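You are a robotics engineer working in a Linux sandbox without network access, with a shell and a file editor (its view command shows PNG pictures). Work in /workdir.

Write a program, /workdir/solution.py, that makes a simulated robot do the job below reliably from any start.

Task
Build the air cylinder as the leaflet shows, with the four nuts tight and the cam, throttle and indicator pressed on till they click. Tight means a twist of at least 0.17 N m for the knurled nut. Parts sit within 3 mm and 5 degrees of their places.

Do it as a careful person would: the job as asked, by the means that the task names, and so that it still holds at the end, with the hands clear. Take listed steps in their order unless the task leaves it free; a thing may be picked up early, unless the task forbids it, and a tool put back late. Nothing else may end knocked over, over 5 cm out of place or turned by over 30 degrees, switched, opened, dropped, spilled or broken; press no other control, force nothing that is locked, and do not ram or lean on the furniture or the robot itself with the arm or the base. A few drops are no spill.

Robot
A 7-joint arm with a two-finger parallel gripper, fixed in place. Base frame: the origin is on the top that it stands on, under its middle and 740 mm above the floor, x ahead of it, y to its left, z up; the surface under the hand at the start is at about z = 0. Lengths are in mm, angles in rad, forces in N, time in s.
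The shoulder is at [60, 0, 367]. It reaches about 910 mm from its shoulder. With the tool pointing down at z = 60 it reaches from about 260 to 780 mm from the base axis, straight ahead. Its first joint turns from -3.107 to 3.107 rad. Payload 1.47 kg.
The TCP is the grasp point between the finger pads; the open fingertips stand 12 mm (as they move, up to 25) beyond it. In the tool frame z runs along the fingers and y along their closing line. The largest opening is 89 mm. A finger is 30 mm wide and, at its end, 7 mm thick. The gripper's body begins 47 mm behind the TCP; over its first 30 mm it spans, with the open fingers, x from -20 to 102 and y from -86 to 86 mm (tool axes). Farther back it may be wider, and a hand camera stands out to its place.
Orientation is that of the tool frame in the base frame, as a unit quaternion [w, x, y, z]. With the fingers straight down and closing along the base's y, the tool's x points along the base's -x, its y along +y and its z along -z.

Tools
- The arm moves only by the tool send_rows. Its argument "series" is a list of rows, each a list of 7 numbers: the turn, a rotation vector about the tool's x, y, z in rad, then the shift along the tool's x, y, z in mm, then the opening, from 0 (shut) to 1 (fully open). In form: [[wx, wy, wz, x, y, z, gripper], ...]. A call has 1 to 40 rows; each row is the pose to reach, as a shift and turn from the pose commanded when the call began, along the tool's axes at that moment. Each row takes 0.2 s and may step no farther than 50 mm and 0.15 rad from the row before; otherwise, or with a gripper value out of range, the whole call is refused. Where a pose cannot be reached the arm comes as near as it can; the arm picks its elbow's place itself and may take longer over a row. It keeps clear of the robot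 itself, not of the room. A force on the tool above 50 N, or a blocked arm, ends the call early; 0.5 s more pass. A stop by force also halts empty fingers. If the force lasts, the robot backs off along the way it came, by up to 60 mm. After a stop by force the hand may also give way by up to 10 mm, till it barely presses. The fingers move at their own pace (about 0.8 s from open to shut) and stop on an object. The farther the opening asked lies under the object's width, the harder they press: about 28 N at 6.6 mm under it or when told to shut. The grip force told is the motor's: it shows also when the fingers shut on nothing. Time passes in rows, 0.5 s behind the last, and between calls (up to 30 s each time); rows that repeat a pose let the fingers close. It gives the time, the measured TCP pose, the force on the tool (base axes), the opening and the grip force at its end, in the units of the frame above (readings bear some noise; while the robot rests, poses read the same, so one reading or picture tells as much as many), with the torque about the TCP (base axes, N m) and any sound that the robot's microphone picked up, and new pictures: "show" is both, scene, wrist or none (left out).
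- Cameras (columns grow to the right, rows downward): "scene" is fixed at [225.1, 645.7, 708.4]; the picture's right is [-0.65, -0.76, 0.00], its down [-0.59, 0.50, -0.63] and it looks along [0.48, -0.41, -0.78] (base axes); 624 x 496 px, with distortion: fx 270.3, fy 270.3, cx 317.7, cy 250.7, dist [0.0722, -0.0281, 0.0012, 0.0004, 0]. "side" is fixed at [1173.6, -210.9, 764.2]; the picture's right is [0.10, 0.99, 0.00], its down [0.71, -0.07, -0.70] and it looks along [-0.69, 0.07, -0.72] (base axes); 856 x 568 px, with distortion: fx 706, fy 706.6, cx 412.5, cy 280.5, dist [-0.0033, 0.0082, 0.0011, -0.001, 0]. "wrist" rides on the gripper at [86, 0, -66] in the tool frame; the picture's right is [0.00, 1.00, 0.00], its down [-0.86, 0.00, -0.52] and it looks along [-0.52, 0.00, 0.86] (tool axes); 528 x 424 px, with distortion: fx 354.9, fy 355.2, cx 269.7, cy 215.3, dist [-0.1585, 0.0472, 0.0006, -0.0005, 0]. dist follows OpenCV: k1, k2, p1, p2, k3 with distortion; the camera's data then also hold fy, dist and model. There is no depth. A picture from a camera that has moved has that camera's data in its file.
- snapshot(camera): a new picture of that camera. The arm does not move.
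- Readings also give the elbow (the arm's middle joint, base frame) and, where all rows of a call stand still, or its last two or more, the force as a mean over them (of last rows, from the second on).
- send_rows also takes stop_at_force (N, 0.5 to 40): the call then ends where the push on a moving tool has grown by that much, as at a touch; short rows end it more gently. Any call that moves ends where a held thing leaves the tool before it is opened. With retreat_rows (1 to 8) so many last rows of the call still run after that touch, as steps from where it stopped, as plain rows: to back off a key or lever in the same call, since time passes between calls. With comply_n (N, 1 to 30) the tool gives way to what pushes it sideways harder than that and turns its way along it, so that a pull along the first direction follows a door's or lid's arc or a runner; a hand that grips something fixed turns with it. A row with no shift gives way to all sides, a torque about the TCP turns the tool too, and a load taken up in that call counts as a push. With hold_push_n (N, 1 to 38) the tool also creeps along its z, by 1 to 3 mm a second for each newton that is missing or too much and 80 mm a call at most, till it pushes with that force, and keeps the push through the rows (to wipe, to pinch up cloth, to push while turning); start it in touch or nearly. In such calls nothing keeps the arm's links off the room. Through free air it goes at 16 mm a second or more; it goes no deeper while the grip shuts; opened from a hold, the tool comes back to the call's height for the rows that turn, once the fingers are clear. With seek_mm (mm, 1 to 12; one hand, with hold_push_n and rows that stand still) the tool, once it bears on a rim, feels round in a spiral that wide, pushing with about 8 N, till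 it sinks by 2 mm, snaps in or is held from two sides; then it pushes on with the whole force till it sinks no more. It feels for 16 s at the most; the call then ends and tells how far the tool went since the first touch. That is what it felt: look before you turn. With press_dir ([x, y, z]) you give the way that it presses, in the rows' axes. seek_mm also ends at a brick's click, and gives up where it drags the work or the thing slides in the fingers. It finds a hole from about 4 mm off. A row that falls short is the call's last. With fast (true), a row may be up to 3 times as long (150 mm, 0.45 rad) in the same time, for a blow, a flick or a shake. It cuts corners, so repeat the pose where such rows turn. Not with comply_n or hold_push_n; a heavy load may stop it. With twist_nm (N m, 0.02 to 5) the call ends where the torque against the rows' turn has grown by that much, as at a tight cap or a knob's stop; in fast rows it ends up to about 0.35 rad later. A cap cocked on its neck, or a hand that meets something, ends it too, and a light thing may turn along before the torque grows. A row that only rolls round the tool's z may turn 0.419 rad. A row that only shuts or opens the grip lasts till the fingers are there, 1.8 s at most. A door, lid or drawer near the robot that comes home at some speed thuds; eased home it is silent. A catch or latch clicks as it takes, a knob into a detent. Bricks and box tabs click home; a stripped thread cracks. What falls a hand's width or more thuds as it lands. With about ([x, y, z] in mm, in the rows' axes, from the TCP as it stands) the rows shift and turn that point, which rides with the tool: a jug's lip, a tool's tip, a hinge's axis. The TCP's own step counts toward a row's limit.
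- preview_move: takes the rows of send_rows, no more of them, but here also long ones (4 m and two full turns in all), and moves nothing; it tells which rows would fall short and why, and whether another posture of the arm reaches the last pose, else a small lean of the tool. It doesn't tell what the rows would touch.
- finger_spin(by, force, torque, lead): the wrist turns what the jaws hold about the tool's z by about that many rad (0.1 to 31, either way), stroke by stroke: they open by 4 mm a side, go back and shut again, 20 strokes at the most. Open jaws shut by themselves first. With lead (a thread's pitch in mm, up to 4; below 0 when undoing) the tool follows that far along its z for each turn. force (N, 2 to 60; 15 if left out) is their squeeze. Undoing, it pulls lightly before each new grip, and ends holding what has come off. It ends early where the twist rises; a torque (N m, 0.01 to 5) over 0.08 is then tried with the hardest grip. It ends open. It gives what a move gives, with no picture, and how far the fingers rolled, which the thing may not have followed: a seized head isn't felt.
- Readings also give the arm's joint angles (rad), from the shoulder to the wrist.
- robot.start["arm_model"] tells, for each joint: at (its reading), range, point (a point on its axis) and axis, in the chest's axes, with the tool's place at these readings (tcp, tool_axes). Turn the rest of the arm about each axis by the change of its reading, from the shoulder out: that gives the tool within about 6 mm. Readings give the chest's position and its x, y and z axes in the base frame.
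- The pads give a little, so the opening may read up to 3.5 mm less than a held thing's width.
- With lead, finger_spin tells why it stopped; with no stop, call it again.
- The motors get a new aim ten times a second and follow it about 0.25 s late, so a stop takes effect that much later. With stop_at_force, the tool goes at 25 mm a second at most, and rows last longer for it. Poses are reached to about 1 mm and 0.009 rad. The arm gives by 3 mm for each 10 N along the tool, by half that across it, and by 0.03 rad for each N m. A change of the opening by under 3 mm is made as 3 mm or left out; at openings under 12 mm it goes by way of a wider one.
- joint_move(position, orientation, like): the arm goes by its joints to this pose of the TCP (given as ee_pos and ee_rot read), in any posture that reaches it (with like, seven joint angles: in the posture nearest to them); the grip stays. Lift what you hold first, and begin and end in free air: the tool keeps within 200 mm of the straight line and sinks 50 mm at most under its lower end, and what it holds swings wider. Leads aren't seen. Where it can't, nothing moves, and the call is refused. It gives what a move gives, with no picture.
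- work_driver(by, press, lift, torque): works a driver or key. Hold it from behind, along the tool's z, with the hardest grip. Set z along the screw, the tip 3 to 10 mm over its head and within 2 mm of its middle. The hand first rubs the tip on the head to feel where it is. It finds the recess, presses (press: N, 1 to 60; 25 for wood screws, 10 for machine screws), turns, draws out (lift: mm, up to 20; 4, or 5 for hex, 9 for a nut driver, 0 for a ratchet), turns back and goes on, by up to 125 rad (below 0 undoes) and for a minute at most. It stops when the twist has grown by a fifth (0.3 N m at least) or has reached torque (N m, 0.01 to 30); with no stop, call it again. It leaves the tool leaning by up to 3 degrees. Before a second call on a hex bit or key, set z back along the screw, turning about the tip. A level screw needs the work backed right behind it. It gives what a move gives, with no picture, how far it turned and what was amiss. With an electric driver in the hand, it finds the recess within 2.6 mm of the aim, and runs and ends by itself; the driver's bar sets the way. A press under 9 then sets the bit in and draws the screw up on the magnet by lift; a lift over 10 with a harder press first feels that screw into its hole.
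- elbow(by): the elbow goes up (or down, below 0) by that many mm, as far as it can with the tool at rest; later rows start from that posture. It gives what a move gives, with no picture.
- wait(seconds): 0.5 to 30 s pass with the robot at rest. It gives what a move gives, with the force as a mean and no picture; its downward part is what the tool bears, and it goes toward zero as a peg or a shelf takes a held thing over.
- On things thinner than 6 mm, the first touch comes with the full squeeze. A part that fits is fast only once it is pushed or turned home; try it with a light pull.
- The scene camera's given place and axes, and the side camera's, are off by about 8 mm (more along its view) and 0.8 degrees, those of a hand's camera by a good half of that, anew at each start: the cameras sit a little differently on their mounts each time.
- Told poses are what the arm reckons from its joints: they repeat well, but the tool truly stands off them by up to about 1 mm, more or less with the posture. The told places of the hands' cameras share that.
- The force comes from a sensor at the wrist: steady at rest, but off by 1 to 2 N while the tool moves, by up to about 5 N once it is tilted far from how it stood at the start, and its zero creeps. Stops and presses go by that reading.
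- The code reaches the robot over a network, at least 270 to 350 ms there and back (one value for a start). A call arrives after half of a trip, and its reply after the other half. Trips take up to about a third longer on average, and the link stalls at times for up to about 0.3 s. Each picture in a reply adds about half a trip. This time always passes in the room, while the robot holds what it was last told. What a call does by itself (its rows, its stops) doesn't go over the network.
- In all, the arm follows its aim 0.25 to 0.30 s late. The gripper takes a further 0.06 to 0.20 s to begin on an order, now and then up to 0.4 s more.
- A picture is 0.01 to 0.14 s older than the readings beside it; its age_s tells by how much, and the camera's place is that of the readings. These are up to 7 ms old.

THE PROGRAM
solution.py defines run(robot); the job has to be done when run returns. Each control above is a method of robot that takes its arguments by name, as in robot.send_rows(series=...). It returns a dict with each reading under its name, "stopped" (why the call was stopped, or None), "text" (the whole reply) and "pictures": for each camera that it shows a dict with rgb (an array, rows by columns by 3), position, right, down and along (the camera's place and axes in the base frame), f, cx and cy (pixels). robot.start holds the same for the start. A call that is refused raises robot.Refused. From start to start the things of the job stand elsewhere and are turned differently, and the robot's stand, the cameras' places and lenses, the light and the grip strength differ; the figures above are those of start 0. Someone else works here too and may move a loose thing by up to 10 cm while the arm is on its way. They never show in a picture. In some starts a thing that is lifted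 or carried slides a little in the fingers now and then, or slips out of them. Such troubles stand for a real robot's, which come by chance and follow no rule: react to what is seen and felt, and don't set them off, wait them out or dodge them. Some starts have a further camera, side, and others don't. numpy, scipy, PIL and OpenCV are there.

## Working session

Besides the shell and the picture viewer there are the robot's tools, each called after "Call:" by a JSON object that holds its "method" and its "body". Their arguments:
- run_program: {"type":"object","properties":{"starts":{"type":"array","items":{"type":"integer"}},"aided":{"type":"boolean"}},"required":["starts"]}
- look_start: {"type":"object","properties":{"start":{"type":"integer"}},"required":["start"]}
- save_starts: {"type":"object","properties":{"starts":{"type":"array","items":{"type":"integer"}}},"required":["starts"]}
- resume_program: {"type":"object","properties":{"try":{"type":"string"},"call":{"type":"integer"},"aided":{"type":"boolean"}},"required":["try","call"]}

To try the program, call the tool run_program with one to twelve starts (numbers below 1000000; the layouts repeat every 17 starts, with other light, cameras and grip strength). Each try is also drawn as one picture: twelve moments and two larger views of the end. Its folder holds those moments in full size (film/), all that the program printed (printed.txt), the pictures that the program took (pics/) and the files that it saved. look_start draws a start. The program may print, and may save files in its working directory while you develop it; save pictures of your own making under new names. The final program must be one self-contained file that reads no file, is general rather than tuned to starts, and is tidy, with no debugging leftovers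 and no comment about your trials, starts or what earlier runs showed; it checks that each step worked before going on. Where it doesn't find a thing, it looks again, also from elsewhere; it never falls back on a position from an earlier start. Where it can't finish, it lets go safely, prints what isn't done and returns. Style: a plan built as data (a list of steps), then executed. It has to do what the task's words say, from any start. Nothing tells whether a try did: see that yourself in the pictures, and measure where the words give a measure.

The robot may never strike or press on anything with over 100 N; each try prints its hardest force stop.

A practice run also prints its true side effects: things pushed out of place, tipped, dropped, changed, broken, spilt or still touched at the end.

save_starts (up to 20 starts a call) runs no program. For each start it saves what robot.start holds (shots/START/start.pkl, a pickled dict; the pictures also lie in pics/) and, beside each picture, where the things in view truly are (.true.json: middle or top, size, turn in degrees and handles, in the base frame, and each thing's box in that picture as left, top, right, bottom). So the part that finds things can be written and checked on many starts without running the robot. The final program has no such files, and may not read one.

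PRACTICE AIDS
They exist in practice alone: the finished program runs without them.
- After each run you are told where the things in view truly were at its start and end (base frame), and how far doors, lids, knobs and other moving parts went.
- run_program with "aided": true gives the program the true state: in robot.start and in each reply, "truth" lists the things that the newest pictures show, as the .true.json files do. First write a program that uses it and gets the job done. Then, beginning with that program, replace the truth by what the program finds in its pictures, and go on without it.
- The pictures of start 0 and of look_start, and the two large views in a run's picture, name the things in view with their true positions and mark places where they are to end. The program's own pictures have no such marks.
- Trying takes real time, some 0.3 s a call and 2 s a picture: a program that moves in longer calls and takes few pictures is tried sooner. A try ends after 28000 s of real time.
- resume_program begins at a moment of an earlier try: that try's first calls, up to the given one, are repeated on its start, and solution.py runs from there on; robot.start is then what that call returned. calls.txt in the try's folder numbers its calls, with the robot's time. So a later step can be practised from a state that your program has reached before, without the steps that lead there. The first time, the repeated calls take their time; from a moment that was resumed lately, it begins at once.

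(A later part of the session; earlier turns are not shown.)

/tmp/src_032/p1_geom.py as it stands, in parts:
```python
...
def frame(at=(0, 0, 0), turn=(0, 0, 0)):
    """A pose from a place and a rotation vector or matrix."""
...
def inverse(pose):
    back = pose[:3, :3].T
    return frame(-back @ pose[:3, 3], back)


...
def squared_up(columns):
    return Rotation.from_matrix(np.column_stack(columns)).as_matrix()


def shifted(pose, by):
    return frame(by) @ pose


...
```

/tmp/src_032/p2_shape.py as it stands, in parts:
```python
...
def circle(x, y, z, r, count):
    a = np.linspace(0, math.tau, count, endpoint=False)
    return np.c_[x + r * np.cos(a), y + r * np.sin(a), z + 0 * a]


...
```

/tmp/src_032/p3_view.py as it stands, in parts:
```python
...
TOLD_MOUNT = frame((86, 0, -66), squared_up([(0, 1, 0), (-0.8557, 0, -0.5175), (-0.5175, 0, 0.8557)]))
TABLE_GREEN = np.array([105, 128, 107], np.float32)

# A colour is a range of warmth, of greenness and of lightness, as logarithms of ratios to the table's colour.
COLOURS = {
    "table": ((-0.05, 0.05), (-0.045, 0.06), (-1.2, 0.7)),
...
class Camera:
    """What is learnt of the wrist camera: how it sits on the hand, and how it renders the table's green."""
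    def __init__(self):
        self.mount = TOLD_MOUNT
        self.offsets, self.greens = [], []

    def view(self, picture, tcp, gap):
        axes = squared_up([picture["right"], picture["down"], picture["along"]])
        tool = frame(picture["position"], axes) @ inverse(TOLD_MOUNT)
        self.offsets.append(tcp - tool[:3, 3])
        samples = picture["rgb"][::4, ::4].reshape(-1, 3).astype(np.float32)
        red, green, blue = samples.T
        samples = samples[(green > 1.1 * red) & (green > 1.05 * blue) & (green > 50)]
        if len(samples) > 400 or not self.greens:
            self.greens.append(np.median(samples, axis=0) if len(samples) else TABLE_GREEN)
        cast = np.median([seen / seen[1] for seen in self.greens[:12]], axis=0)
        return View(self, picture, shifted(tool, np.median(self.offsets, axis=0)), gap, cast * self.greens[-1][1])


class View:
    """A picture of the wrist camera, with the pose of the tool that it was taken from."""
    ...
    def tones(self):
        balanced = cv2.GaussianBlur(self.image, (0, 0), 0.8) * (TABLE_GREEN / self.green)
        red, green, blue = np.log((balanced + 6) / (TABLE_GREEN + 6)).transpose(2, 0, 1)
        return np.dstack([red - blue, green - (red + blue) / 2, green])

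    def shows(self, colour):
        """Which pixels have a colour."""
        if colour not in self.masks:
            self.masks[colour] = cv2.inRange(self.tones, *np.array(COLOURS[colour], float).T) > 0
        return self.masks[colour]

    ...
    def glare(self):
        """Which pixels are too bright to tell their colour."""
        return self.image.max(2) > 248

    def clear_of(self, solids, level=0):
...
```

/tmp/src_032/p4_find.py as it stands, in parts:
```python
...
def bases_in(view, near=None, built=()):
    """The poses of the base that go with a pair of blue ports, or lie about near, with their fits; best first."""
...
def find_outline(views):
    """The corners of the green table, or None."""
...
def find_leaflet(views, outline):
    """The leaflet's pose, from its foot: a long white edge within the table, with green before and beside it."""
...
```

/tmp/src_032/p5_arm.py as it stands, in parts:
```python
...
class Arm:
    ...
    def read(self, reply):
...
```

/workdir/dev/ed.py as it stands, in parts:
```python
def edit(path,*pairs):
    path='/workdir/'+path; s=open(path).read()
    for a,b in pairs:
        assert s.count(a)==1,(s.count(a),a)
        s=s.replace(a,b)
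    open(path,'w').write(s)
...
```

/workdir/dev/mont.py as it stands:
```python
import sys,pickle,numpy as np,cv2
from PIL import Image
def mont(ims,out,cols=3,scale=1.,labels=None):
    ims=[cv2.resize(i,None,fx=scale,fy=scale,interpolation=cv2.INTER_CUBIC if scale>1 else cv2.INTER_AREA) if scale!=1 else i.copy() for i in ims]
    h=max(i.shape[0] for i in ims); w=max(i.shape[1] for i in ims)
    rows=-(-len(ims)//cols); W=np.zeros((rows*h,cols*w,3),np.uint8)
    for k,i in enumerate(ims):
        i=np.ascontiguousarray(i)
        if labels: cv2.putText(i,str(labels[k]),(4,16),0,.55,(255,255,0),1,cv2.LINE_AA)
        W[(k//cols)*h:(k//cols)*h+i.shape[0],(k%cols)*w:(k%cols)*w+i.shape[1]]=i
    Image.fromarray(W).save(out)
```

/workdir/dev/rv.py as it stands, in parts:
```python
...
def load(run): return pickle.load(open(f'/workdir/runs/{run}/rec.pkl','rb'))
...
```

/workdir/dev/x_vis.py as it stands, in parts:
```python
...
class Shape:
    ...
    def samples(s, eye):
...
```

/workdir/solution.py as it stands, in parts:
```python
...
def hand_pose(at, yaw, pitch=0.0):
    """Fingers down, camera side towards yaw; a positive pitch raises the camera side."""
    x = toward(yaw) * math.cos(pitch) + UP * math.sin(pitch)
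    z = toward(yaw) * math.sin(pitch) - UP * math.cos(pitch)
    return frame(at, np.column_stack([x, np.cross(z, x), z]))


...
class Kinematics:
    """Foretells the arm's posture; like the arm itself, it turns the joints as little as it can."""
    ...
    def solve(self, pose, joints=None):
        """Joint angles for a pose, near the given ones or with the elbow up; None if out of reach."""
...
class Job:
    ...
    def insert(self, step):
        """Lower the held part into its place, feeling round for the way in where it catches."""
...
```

View /workdir/v/m.png

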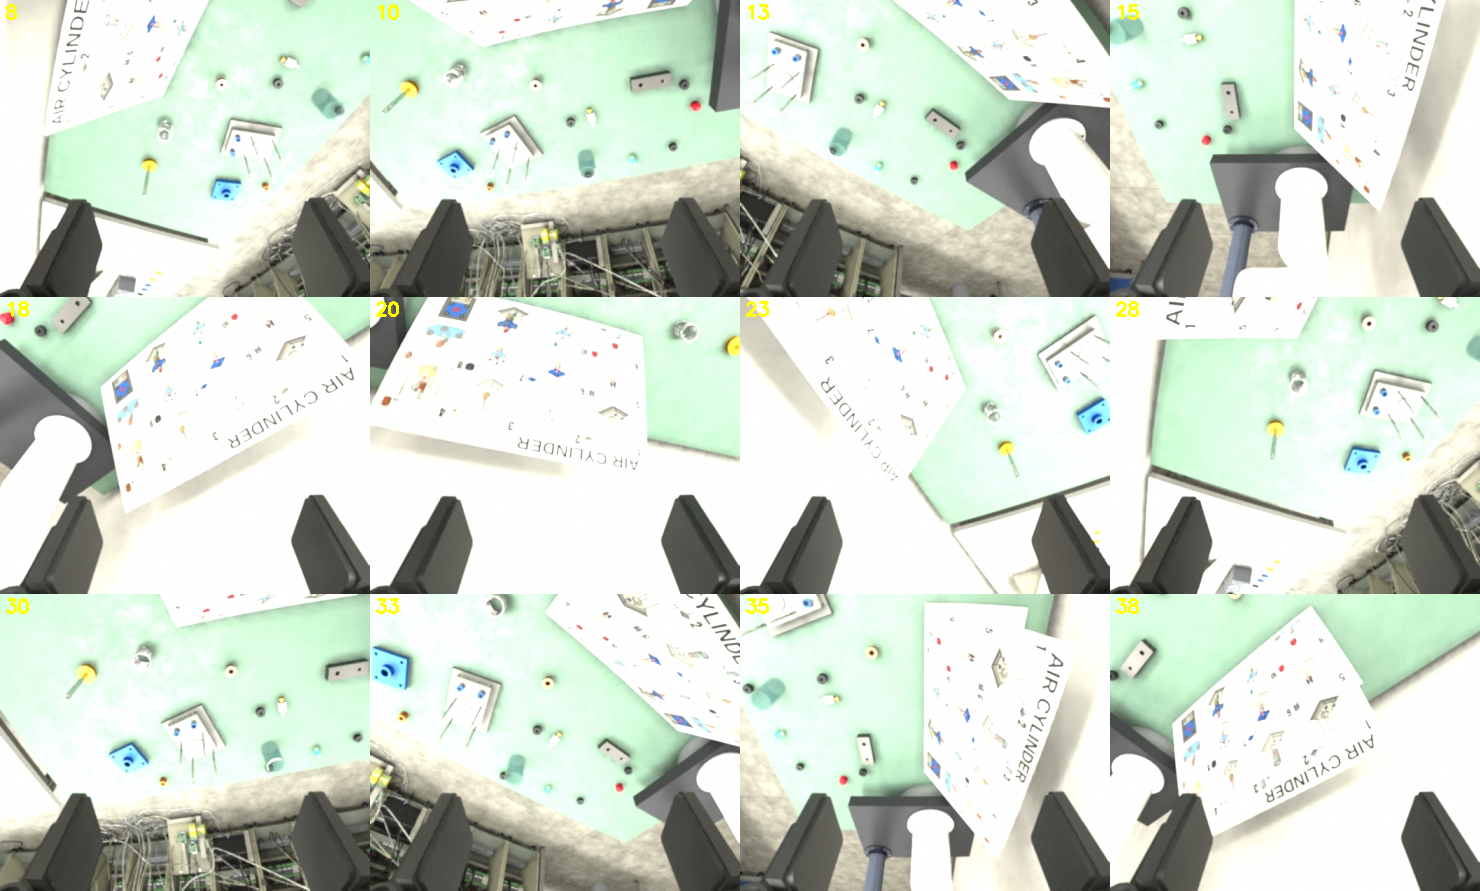

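```bash
cd /workdir; cat > dev/t70.py <<'E'
import glob,cv2,numpy as np,re
rows=[]
for run in sorted(glob.glob('runs/*'))+sorted(glob.glob('shots/*')):
    ps=sorted(glob.glob(run+'/pics/*_wrist.png'))[:8]
    gs=[];cl=[]
    for p in ps:
        im=cv2.imread(p)[::4,::4,::-1].reshape(-1,3).astype(float); r,g,b=im.T
        s=im[(g>1.08*r)&(g>1.03*b)&(g>50)]
        if len(s)>800: gs.append(np.median(s,0)); cl.append((s[:,1]>250).mean())
    if gs: rows.append((np.median(gs,0)[1],run,np.median(gs,0),np.mean(cl),len(gs)))
seen={}
for r in rows:
    k=int(re.findall(r'\d+',r[1])[-1])
    if k not in seen or r[4]>seen[k][4]: seen[k]=r
rows=sorted(seen.values(),key=lambda r:r[0])
print(len(rows)); 
for r in rows[:6]+rows[-22:]: print(r[1],r[2],round(r[3],2),r[4])
print(np.percentile([r[0] for r in rows],[5,25,50,75,95]))
E
python dev/t70.py; ls shots | wc -l; cat dev/rv.py | head -40; cat runs/032_start300/printed.txt | head -3
```

```text
146
runs/032_start295 [ 86. 104.  84.] 0.0 8
runs/026_start252 [ 86.5 104.5  86.5] 0.0 8
runs/018_start114 [ 83.5 105.   88.5] 0.0 8
runs/006_start3 [ 84. 106.  88.] 0.0 8
runs/027_start269 [ 89. 107.  85.] 0.0 8
runs/027_start270 [ 90.5  108.5   89.75] 0.0 8
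runs/021_start160 [130.  154.5 124. ] 0.0 8
runs/030_start291 [132.  155.  134.5] 0.0 8
runs/024_start208 [126.  155.5 126. ] 0.0 8
runs/023_start180 [129.5 157.5 124. ] 0.0 8
runs/032_start296 [124.5 158.  137.5] 0.0 8
runs/030_start289 [126.5 159.  137.5] 0.0 8
runs/018_start107 [132. 160. 134.] 0.0 8
runs/028_start277 [132.   160.5  136.75] 0.0 8
runs/021_start162 [136. 162. 139.] 0.0 8
runs/028_start274 [133. 162. 137.] 0.0 8
runs/024_start217 [129. 163. 133.] 0.0 8
runs/025_start224 [136. 163. 132.] 0.0 8
runs/024_start211 [130.  163.5 144. ] 0.0 8
runs/019_start119 [137.5 164.  138. ] 0.0 8
shots/4 [136. 164. 137.] 0.0 1
runs/012_start16 [147. 166. 131.] 0.0 1
runs/027_start265 [138.5 168.  140. ] 0.0 8
runs/021_start155 [156.  178.5 142. ] 0.0 8
runs/032_start293 [155. 188. 148.] 0.0 8
runs/028_start276 [171. 199. 163.] 0.0 8
runs/030_start285 [160.5 202.  168. ] 0.01 8
runs/032_start300 [220.  254.  227.5] 0.72 8
[110.625 123.125 136.5   146.75  164.   ]
17
import sys,pickle,cv2,numpy as np
sys.path.insert(0,'/workdir/dev')
from mont import mont
def load(run): return pickle.load(open(f'/workdir/runs/{run}/rec.pkl','rb'))
def pic(o,cam='wrist'):
    p=dict(o['pictures'][cam])
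    if 'png' in p: p['rgb']=cv2.imdecode(np.frombuffer(p['png'],np.uint8),1)
    return p
if __name__=='__main__':
    import glob
    run=glob.glob(f'/workdir/runs/{sys.argv[1]}*')[0].split('/')[-1]
    L=load(run); ks=[int(k) for k in sys.argv[2].split(',')]
    cols=int(sys.argv[3]) if len(sys.argv)>3 else 3
    sc=float(sys.argv[4]) if len(sys.argv)>4 else 1
    mont([pic(L[k][2])['rgb'] for k in ks],'/workdir/v/m.png',cols,sc,ks)
Trying 'survey: table' again: the base and the leaflet are not to be seen.
Trying 'survey: table' again: the base and the leaflet are not to be seen.
Trying 'survey: table' again: the base and the leaflet are not to be seen.
```

```bash
cd /workdir; python - <<'E'
import cv2,numpy as np,glob
ims=[]
for r in ['032_start300','032_start293','028_start276','032_start295']:
    row=[]
    for c in ['scene','side','wrist']:
        im=cv2.imread(f'runs/{r}/pics/000_{c}.png')
        row.append(cv2.resize(im,(400,300)) if im is not None else np.zeros((300,400,3),np.uint8))
    ims.append(np.hstack(row))
cv2.imwrite('v/m.png',np.vstack(ims))
for p in sorted(glob.glob('runs/032_start300/pics/*_wrist.png'))[::6]:
    im=cv2.imread(p)[::4,::4,::-1].reshape(-1,3).astype(float); r,g,b=im.T
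    s=im[(g>1.08*r)&(g>1.03*b)&(g>50)]
    print(p[-13:],np.median(s,0) if len(s) else None,len(s))
E
```

```text
000_wrist.png [205. 251. 213.] 8418
020_wrist.png [219. 255. 227.] 2071
038_wrist.png [202. 249. 209.] 3704
055_wrist.png [216. 254. 223.] 2946
078_wrist.png [223. 254. 230.] 3372
094_wrist.png [226. 254. 232.] 2737
110_wrist.png [226. 254. 233.] 1552
123_wrist.png [226. 255. 233.] 1920
144_wrist.png [210. 254. 218.] 2198
159_wrist.png [217. 254. 224.] 2794
174_wrist.png [224. 254. 231.] 2383
194_wrist.png [208. 252. 217.] 1284
209_wrist.png [226. 254. 232.] 2843
223_wrist.png [225. 254. 231.] 1063
236_wrist.png [227. 254. 235.] 898
255_wrist.png [228. 255. 236.] 1276
269_wrist.png [199. 245. 206.] 3661
283_wrist.png [218. 254. 225.] 2885
302_wrist.png [218. 254. 225.] 2195
316_wrist.png [220. 254. 227.] 1788
330_wrist.png [221. 255. 229.] 3663
343_wrist.png [223. 255. 229.] 3272
362_wrist.png [212. 254. 219.] 2199
376_wrist.png [198. 244. 205.] 3665
390_wrist.png [210. 253. 218.] 1153
409_wrist.png [215. 253. 222.] 1900
422_wrist.png [226. 254. 234.] 3726
436_wrist.png [226. 254. 233.] 1651
448_wrist.png [226. 255. 233.] 1922
```

View /workdir/v/m.png

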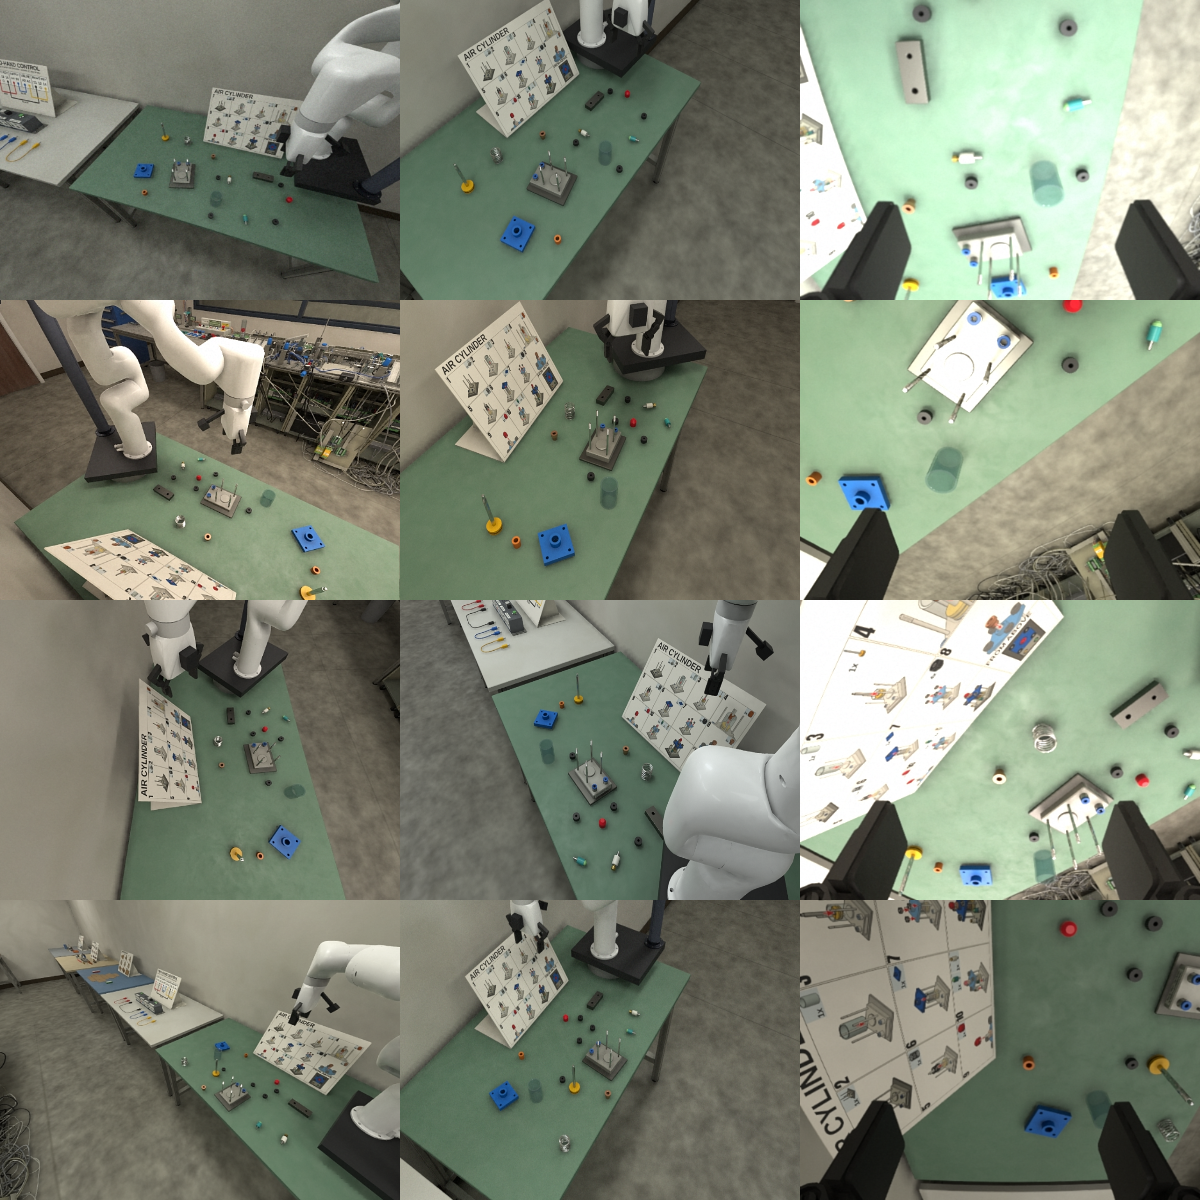

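Call:
{"method": "save_starts", "body": {"starts": [1000,1001,1002,1003,1004,1005,1006,1007,1008,1009,1010,1011,1012,1013,1014,1015,1016,1017,1018,1019]}}

```text
shots/1000: start.pkl, pics/000_scene.true.json, pics/000_wrist.true.json, pics/000_side.true.json
shots/1001: start.pkl, pics/000_scene.true.json, pics/000_wrist.true.json, pics/000_side.true.json
shots/1002: start.pkl, pics/000_scene.true.json, pics/000_wrist.true.json, pics/000_side.true.json
shots/1003: start.pkl, pics/000_scene.true.json, pics/000_wrist.true.json, pics/000_side.true.json
shots/1004: start.pkl, pics/000_scene.true.json, pics/000_wrist.true.json, pics/000_side.true.json
shots/1005: start.pkl, pics/000_scene.true.json, pics/000_wrist.true.json, pics/000_side.true.json
shots/1006: start.pkl, pics/000_scene.true.json, pics/000_wrist.true.json, pics/000_side.true.json
shots/1007: start.pkl, pics/000_scene.true.json, pics/000_wrist.true.json, pics/000_side.true.json
shots/1008: start.pkl, pics/000_scene.true.json, pics/000_wrist.true.json, pics/000_side.true.json
shots/1009: start.pkl, pics/000_scene.true.json, pics/000_wrist.true.json, pics/000_side.true.json
shots/1010: start.pkl, pics/000_scene.true.json, pics/000_wrist.true.json, pics/000_side.true.json
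shots/1011: start.pkl, pics/000_scene.true.json, pics/000_wrist.true.json, pics/000_side.true.json
shots/1012: start.pkl, pics/000_scene.true.json, pics/000_wrist.true.json, pics/000_side.true.json
shots/1013: start.pkl, pics/000_scene.true.json, pics/000_wrist.true.json, pics/000_side.true.json
shots/1014: start.pkl, pics/000_scene.true.json, pics/000_wrist.true.json, pics/000_side.true.json
shots/1015: start.pkl, pics/000_scene.true.json, pics/000_wrist.true.json, pics/000_side.true.json
shots/1016: start.pkl, pics/000_scene.true.json, pics/000_wrist.true.json, pics/000_side.true.json
shots/1017: start.pkl, pics/000_scene.true.json, pics/000_wrist.true.json, pics/000_side.true.json
shots/1018: start.pkl, pics/000_scene.true.json, pics/000_wrist.true.json, pics/000_side.true.json
shots/1019: start.pkl, pics/000_scene.true.json, pics/000_wrist.true.json, pics/000_side.true.json
```

```bash
cd /workdir; cat > dev/t71.py <<'E'
import glob,cv2,numpy as np,re
rows=[]
for run in sorted(glob.glob('shots/1???')):
    im=cv2.imread(run+'/pics/000_wrist.png')[::4,::4,::-1].reshape(-1,3).astype(float); r,g,b=im.T
    s=im[(g>1.08*r)&(g>1.03*b)&(g>30)]
    rows.append((int(np.median(s,0)[1]) if len(s)>200 else -1,int(run[6:]),int(run[6:])%17,int(im.mean())))
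print(sorted(rows))
E
python dev/t71.py; python - <<'E'
import pickle,numpy as np,sys
sys.path.insert(0,'/workdir')
import solution as S
st=pickle.load(open('/workdir/shots/1000/start.pkl','rb'))
print(st['arm_model']['range']); print(np.array(st['arm_model']['point']).round(1)); 
K=S.Kinematics(st)
for lim in (0.45,0.3,0.2,0.1,0.0):
    K.limits[3,0]=lim
    out=[]
    for pitch in (45,52.5,60,67.5,75,82.5,90):
        r=700
        while True:
            j=K.solve(S.hand_pose((60+r,0,24),0,np.radians(pitch)))
            if j is None: break
            r+=3; last=j
        out.append((pitch,r-3))
    print(lim,out,last.round(2))
E
grep -n "" runs/032_start301/calls.txt | tail -5; cat dev/tmc.py
```

```text
[(112, 1000, 14, 85), (115, 1011, 8, 92), (119, 1003, 0, 104), (120, 1015, 12, 97), (123, 1007, 4, 117), (123, 1018, 15, 96), (125, 1013, 10, 102), (127, 1014, 11, 106), (132, 1010, 7, 108), (133, 1009, 6, 104), (137, 1019, 16, 111), (138, 1008, 5, 109), (141, 1016, 13, 112), (148, 1002, 16, 140), (151, 1004, 1, 126), (151, 1017, 14, 133), (166, 1012, 9, 131), (167, 1001, 15, 132), (179, 1005, 2, 148), (191, 1006, 3, 132)]
[[-3.05433, 3.05433], [-2.02458, 2.05949], [-3.05433, 3.05433], [-0.05236, 3.15905], [-3.05433, 3.05433], [-1.65806, 3.10669], [-3.05433, 3.05433]]
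[[  60.     0.     0. ]
 [  60.     0.     0. ]
 [  20.2   51.3  285.7]
 [  62.9   22.9  296.8]
 [ 333.4 -172.6  187.6]
 [ 333.4 -172.6  187.6]
 [ 394.2 -218.2   90.5]]
0.45 [(45, 835), (52.5, 838), (60, 832), (67.5, 820), (75, 802), (82.5, 775), (90, 736)] [ 0.    1.97 -0.    0.64  0.   -1.04  0.  ]
0.3 [(45, 838), (52.5, 838), (60, 832), (67.5, 820), (75, 802), (82.5, 775), (90, 736)] [ 0.    1.97 -0.    0.64  0.   -1.04  0.  ]
0.2 [(45, 838), (52.5, 838), (60, 832), (67.5, 820), (75, 802), (82.5, 775), (90, 736)] [ 0.    1.97 -0.    0.64  0.   -1.04  0.  ]
0.1 [(45, 838), (52.5, 838), (60, 832), (67.5, 820), (75, 802), (82.5, 775), (90, 736)] [ 0.    1.97 -0.    0.64  0.   -1.04  0.  ]
0.0 [(45, 838), (52.5, 838), (60, 832), (67.5, 820), (75, 802), (82.5, 775), (90, 736)] [ 0.    1.97 -0.    0.64  0.   -1.04  0.  ]
219:219 602.7 s joint_move
220:220 624.5 s send_rows
221:221 625.8 s send_rows
222:222 627.2 s send_rows
223:223 628.5 s send_rows
exec(open('/workdir/dev/tplan.py').read().split("if __name__")[0])
seed=int(sys.argv[1]); n=fails=0
for rnd in range(int(sys.argv[2])):
  for s in range(17):
    arm,tb,pl=setup17(s); rng=np.random.default_rng([seed,rnd,s])
    for st in STEPS:
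        part=min((t for t in tb.loose if t.name==st.name),key=lambda t:apart(t.middle,tb.base[:3,3]))
        ter=Terrain(tb.solids(without=part,plate=False),2); p0=part.middle*(1,1,0)
        for k in range(400):
            at=p0+toward(rng.uniform(0,7))*rng.uniform(50,100)
            pose=part.kind.resting(at,rng.uniform(0,7),math.radians(part.kind.tilts[0]))
            pts=np.vstack([apply(pose,part.kind.shape.corners),at])
            if ter.height(pts).max()==0 and tb.inside(at)>15 and np.linalg.norm(at)<880: break
        part.pose=pose; out=do(arm,tb,pl,part,st); n+=1; txt=' '.join(out); fails+='FAIL' in txt
        if 'FAIL' in txt or 'STRAIN' in txt or 'ODD' in txt: print(f'{seed} {rnd} L{s}',st.name,at.round(),txt,flush=True)
        part.lost=False; tb.build(part,st)
  print('round',rnd,n,fails,flush=True)
```

View /workdir/runs/032_start301/film.png

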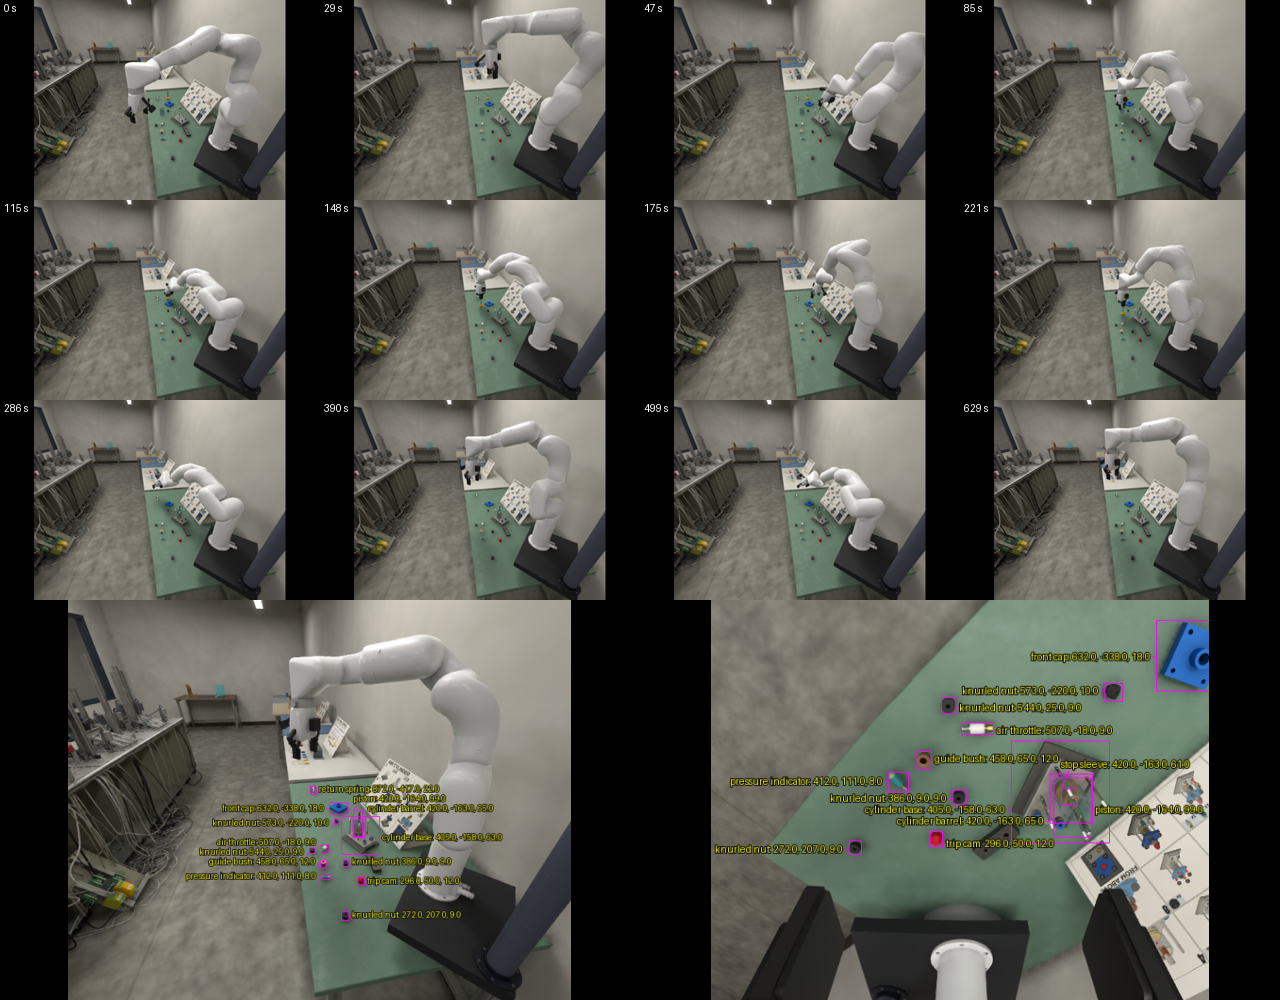

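Call:
{"method": "save_starts", "body": {"starts": [1020,1021,1022,1023,1024,1025,1026,1027,1028,1029,1030,1031,1032,1033,1034,1035,1036,1037,1038,1039]}}

```text
shots/1020: start.pkl, pics/000_scene.true.json, pics/000_wrist.true.json, pics/000_side.true.json
shots/1021: start.pkl, pics/000_scene.true.json, pics/000_wrist.true.json, pics/000_side.true.json
shots/1022: start.pkl, pics/000_scene.true.json, pics/000_wrist.true.json, pics/000_side.true.json
shots/1023: start.pkl, pics/000_scene.true.json, pics/000_wrist.true.json, pics/000_side.true.json
shots/1024: start.pkl, pics/000_scene.true.json, pics/000_wrist.true.json, pics/000_side.true.json
shots/1025: start.pkl, pics/000_scene.true.json, pics/000_wrist.true.json, pics/000_side.true.json
shots/1026: start.pkl, pics/000_scene.true.json, pics/000_wrist.true.json, pics/000_side.true.json
shots/1027: start.pkl, pics/000_scene.true.json, pics/000_wrist.true.json, pics/000_side.true.json
shots/1028: start.pkl, pics/000_scene.true.json, pics/000_wrist.true.json, pics/000_side.true.json
shots/1029: start.pkl, pics/000_scene.true.json, pics/000_wrist.true.json, pics/000_side.true.json
shots/1030: start.pkl, pics/000_scene.true.json, pics/000_wrist.true.json, pics/000_side.true.json
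shots/1031: start.pkl, pics/000_scene.true.json, pics/000_wrist.true.json, pics/000_side.true.json
shots/1032: start.pkl, pics/000_scene.true.json, pics/000_wrist.true.json, pics/000_side.true.json
shots/1033: start.pkl, pics/000_scene.true.json, pics/000_wrist.true.json, pics/000_side.true.json
shots/1034: start.pkl, pics/000_scene.true.json, pics/000_wrist.true.json, pics/000_side.true.json
shots/1035: start.pkl, pics/000_scene.true.json, pics/000_wrist.true.json, pics/000_side.true.json
shots/1036: start.pkl, pics/000_scene.true.json, pics/000_wrist.true.json, pics/000_side.true.json
shots/1037: start.pkl, pics/000_scene.true.json, pics/000_wrist.true.json, pics/000_side.true.json
shots/1038: start.pkl, pics/000_scene.true.json, pics/000_wrist.true.json, pics/000_side.true.json
shots/1039: start.pkl, pics/000_scene.true.json, pics/000_wrist.true.json, pics/000_side.true.json
```

```bash
cd /workdir; python dev/t71.py; python - <<'E'
import glob,json,numpy as np,cv2,sys
sys.path.insert(0,'/workdir')
run='runs/032_start301'
ims=[]
for p in sorted(glob.glob(run+'/pics/*_wrist.json')):
    c=json.load(open(p)); R=np.array([c['right'],c['down'],c['along']]); 
    P=np.array([[814,-355,22],[872,-417,22]],float); L=(P-c['position'])@R.T
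    if (L[:,2]>30).all():
        uv=cv2.projectPoints(L,np.zeros(3),np.zeros(3),np.array([[c['f'],0,c['cx']],[0,c['fy'],c['cy']],[0,0,1]]),np.array(c['dist']))[0][:,0]
        if ((uv>0)&(uv<(528,424))).all(1).any() and np.abs(L[:,:2]/L[:,2:]).max()<1.2:
            im=cv2.imread(p[:-4]+'png')
            for (u,v),col in zip(uv,[(255,0,0),(0,0,255)]): cv2.circle(im,(int(u),int(v)),int(355*32/L[0,2]),col,1)
            cv2.putText(im,p[-14:-11]+' d=%d'%L[0,2],(5,25),0,0.9,(0,255,255),2); ims.append(cv2.resize(im,None,fx=.6,fy=.6,interpolation=cv2.INTER_AREA))
print(len(ims)); ims=ims[:20]
while len(ims)%5: ims.append(ims[0]*0)
cv2.imwrite('v/m.png',np.vstack([np.hstack(ims[i:i+5]) for i in range(0,len(ims),5)]))
E
```

```text
[(106, 1028, 8, 101), (110, 1038, 1, 94), (112, 1000, 14, 85), (113, 1023, 3, 100), (115, 1011, 8, 92), (115, 1026, 6, 105), (119, 1003, 0, 104), (120, 1015, 12, 97), (122, 1022, 2, 98), (123, 1007, 4, 117), (123, 1018, 15, 96), (125, 1013, 10, 102), (126, 1039, 2, 97), (127, 1014, 11, 106), (132, 1010, 7, 108), (132, 1020, 0, 110), (133, 1009, 6, 104), (133, 1021, 1, 128), (136, 1029, 9, 107), (137, 1019, 16, 111), (137, 1031, 11, 109), (138, 1008, 5, 109), (139, 1033, 13, 104), (139, 1037, 0, 124), (140, 1025, 5, 109), (141, 1016, 13, 112), (141, 1034, 14, 131), (146, 1032, 12, 109), (148, 1002, 16, 140), (149, 1036, 16, 114), (151, 1004, 1, 126), (151, 1017, 14, 133), (151, 1030, 10, 106), (153, 1024, 4, 107), (153, 1027, 7, 118), (155, 1035, 15, 121), (166, 1012, 9, 131), (167, 1001, 15, 132), (179, 1005, 2, 148), (191, 1006, 3, 132)]
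33
```

View /workdir/v/m.png

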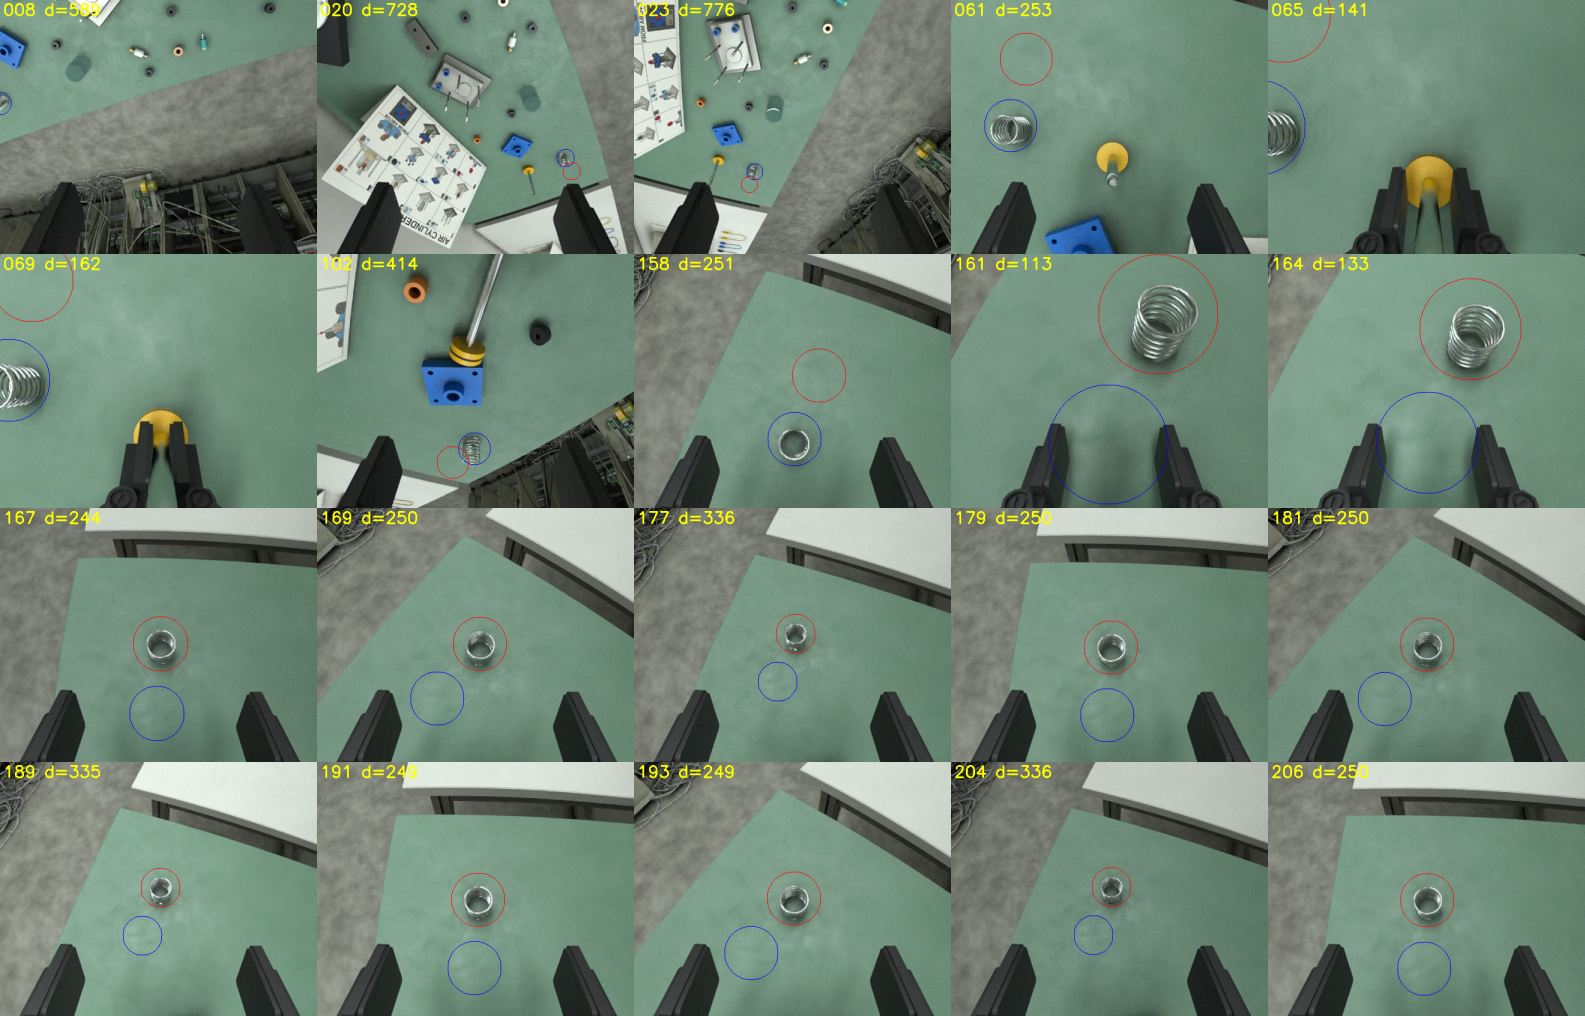

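```bash
cd /workdir; cat > dev/t72.py <<'E'
import sys,glob,json,types,time,numpy as np,cv2
src=''.join(open(f).read() for f in sorted(glob.glob('/workdir/src/p[1-8]*.py')))
S=types.ModuleType('sol'); sys.modules['sol']=S; exec(compile(src,'sol','exec'),S.__dict__)
np.set_printoptions(precision=2,suppress=True,linewidth=200)
S.note=lambda *a: print(*a)
def views_of(run,a,b,gain=1):
    cam=S.Camera(); out=[]
    for p in sorted(glob.glob(f'/workdir/runs/{run}/pics/*_wrist.json'))[a:b]:
        c=json.load(open(p)); c['rgb']=np.clip(cv2.imread(p[:-4]+'png')[...,::-1]*float(gain),0,255).astype(np.uint8)
        tool=S.frame(c['position'],S.squared_up([c['right'],c['down'],c['along']]))@S.inverse(S.TOLD_MOUNT)
        out.append(cam.view(c,tool[:3,3],88.8))
    return out
PAL=dict(table=(0,110,0),glass=(0,255,255),blue=(0,0,255),teal=(0,180,180),red=(255,0,0),yellow=(255,255,0),orange=(255,120,0),bronze=(170,110,60),grey=(150,150,150),dark=(70,70,70),white=(255,255,255))
def paint(v):
    im=np.zeros(v.image.shape,np.uint8); im[:]=(90,0,90)
    for k,c in PAL.items(): im[v.shows(k)]=c
    return im
if __name__=='__main__':
    V=views_of('032_start300',1,8)
    print([v.green for v in V])
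    o=S.find_outline(V); print(o); print(S.find_leaflet(V,o))
    print([[round(m,2) for m,_ in S.bases_in(v)] for v in V])
    cv2.imwrite('/workdir/v/m.png',np.vstack([np.hstack([np.clip(v.image,0,255).astype(np.uint8) for v in V[:3]]),np.hstack([paint(v) for v in V[:3]])])[...,::-1])
E
python dev/t72.py
```

```text
[array([219., 255., 226.], dtype=float32), array([217.07, 254.  , 224.06], dtype=float32), array([218., 254., 225.], dtype=float32), array([217. , 254. , 224.5], dtype=float32), array([214.3 , 252.  , 222.24], dtype=float32), array([217.43, 255.  , 225.38], dtype=float32), array([217.15, 254.  , 225.  ], dtype=float32)]
[[ 675. -230.]
 [1070. -230.]
 [1070.   65.]
 [ 675.   65.]]
leaflet 0.56233149766922 Fit(x=array([-27.2 ,  19.83,   0.  ]), match=0.2898366451263428, count=320)
None
[[], [], [0.51, 0.17], [], [], [], []]
```

View /workdir/v/m.png

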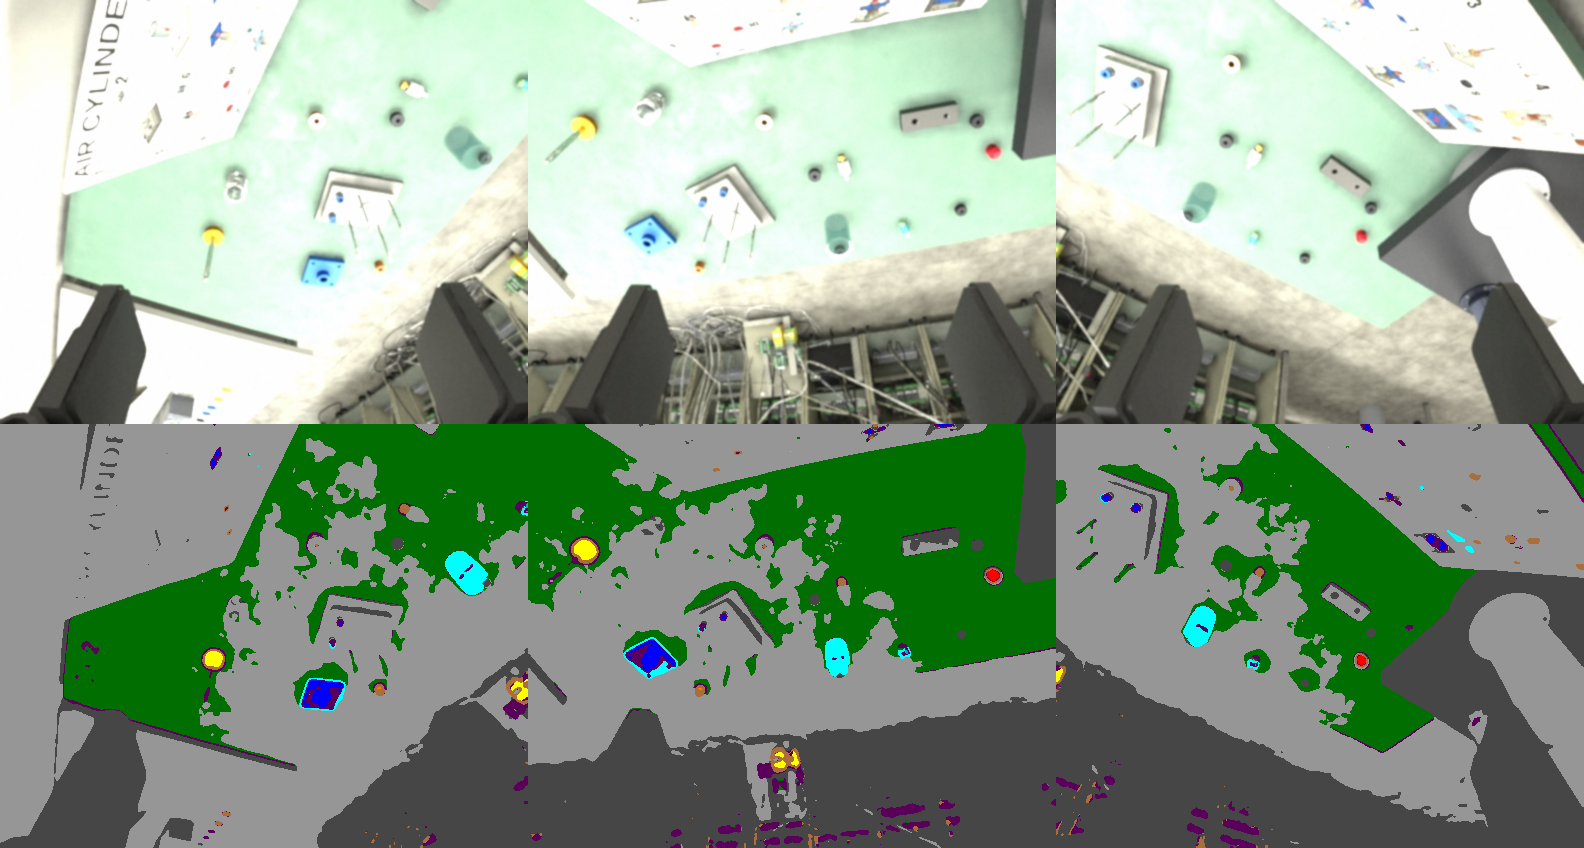

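```bash
cd /workdir; PYTHONPATH=dev python - <<'E'
from ed import *
edit('src/p3_view.py',
('''TABLE_GREEN = np.array([105, 128, 107], np.float32)
''','''TABLE_GREEN = np.array([105, 128, 107], np.float32)
BURNT = 248             # above this a channel no longer tells how bright it is
HEADROOM = 1.25         # how much brighter than the table a burnt channel is taken to be, at least
'''),
('''        self.offsets, self.greens = [], []
''','''        self.offsets, self.casts = [], []
        self.exposure = TABLE_GREEN[0]  # of the table's red, which is the last channel to burn out
'''),
('''        if len(samples) > 400 or not self.greens:
            self.greens.append(np.median(samples, axis=0) if len(samples) else TABLE_GREEN)
        cast = np.median([seen / seen[1] for seen in self.greens[:12]], axis=0)
        return View(self, picture, shifted(tool, np.median(self.offsets, axis=0)), gap, cast * self.greens[-1][1])
''','''        unburnt = samples[samples[:, 1] <= BURNT]
        if len(samples) > 400:
            self.exposure = np.median(samples[:, 0])
        if len(unburnt) > max(len(samples) / 10, 200):
            self.casts.append(np.median(unburnt / unburnt[:, :1], axis=0))
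        cast = np.median(self.casts[:12] or [TABLE_GREEN / TABLE_GREEN[0]], axis=0)
        return View(self, picture, shifted(tool, np.median(self.offsets, axis=0)), gap, cast * self.exposure)
'''),
('''        balanced = cv2.GaussianBlur(self.image, (0, 0), 0.8) * (TABLE_GREEN / self.green)
''','''        as_table = self.image[..., :1] * (self.green / self.green[0])
        ceiling = HEADROOM * self.green[1]
        likely_table = (self.image[..., :1] <= BURNT) & (as_table[..., 1:2] > BURNT - 15) & (ceiling > BURNT)
        restored = np.maximum(self.image, (self.image > BURNT) * np.where(likely_table, as_table, ceiling))
        balanced = cv2.GaussianBlur(restored.astype(np.float32), (0, 0), 0.8) * (TABLE_GREEN / self.green)
'''),
('''        return self.image.max(2) > 248
''','''        return (self.image.max(2) > BURNT) & ~self.shows("table")
'''))
E
python dev/t72.py
```

```text
[array([219.  , 261.12, 224.53], dtype=float32), array([216.  , 260.09, 222.36], dtype=float32), array([218.  , 265.07, 225.33], dtype=float32), array([216.  , 262.7 , 223.31], dtype=float32), array([205.  , 249.38, 211.99], dtype=float32), array([218.  , 265.13, 225.38], dtype=float32), array([223.  , 271.15, 230.5 ], dtype=float32)]
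[[-233.   111. ]
 [1039.  -313. ]
 [1227.5  252.5]
 [ -44.5  676.5]]
leaflet 1.5884902477264404 Fit(x=array([ 8.67,  2.94, -0.01]), match=0.22058076358182632, count=629)
[[ -1.    -0.01   0.   381.33]
 [  0.01  -1.     0.    12.06]
 [  0.     0.     1.     0.  ]
 [  0.     0.     0.     1.  ]]
[[], [], [0.5, 0.16], [], [], [], []]
```

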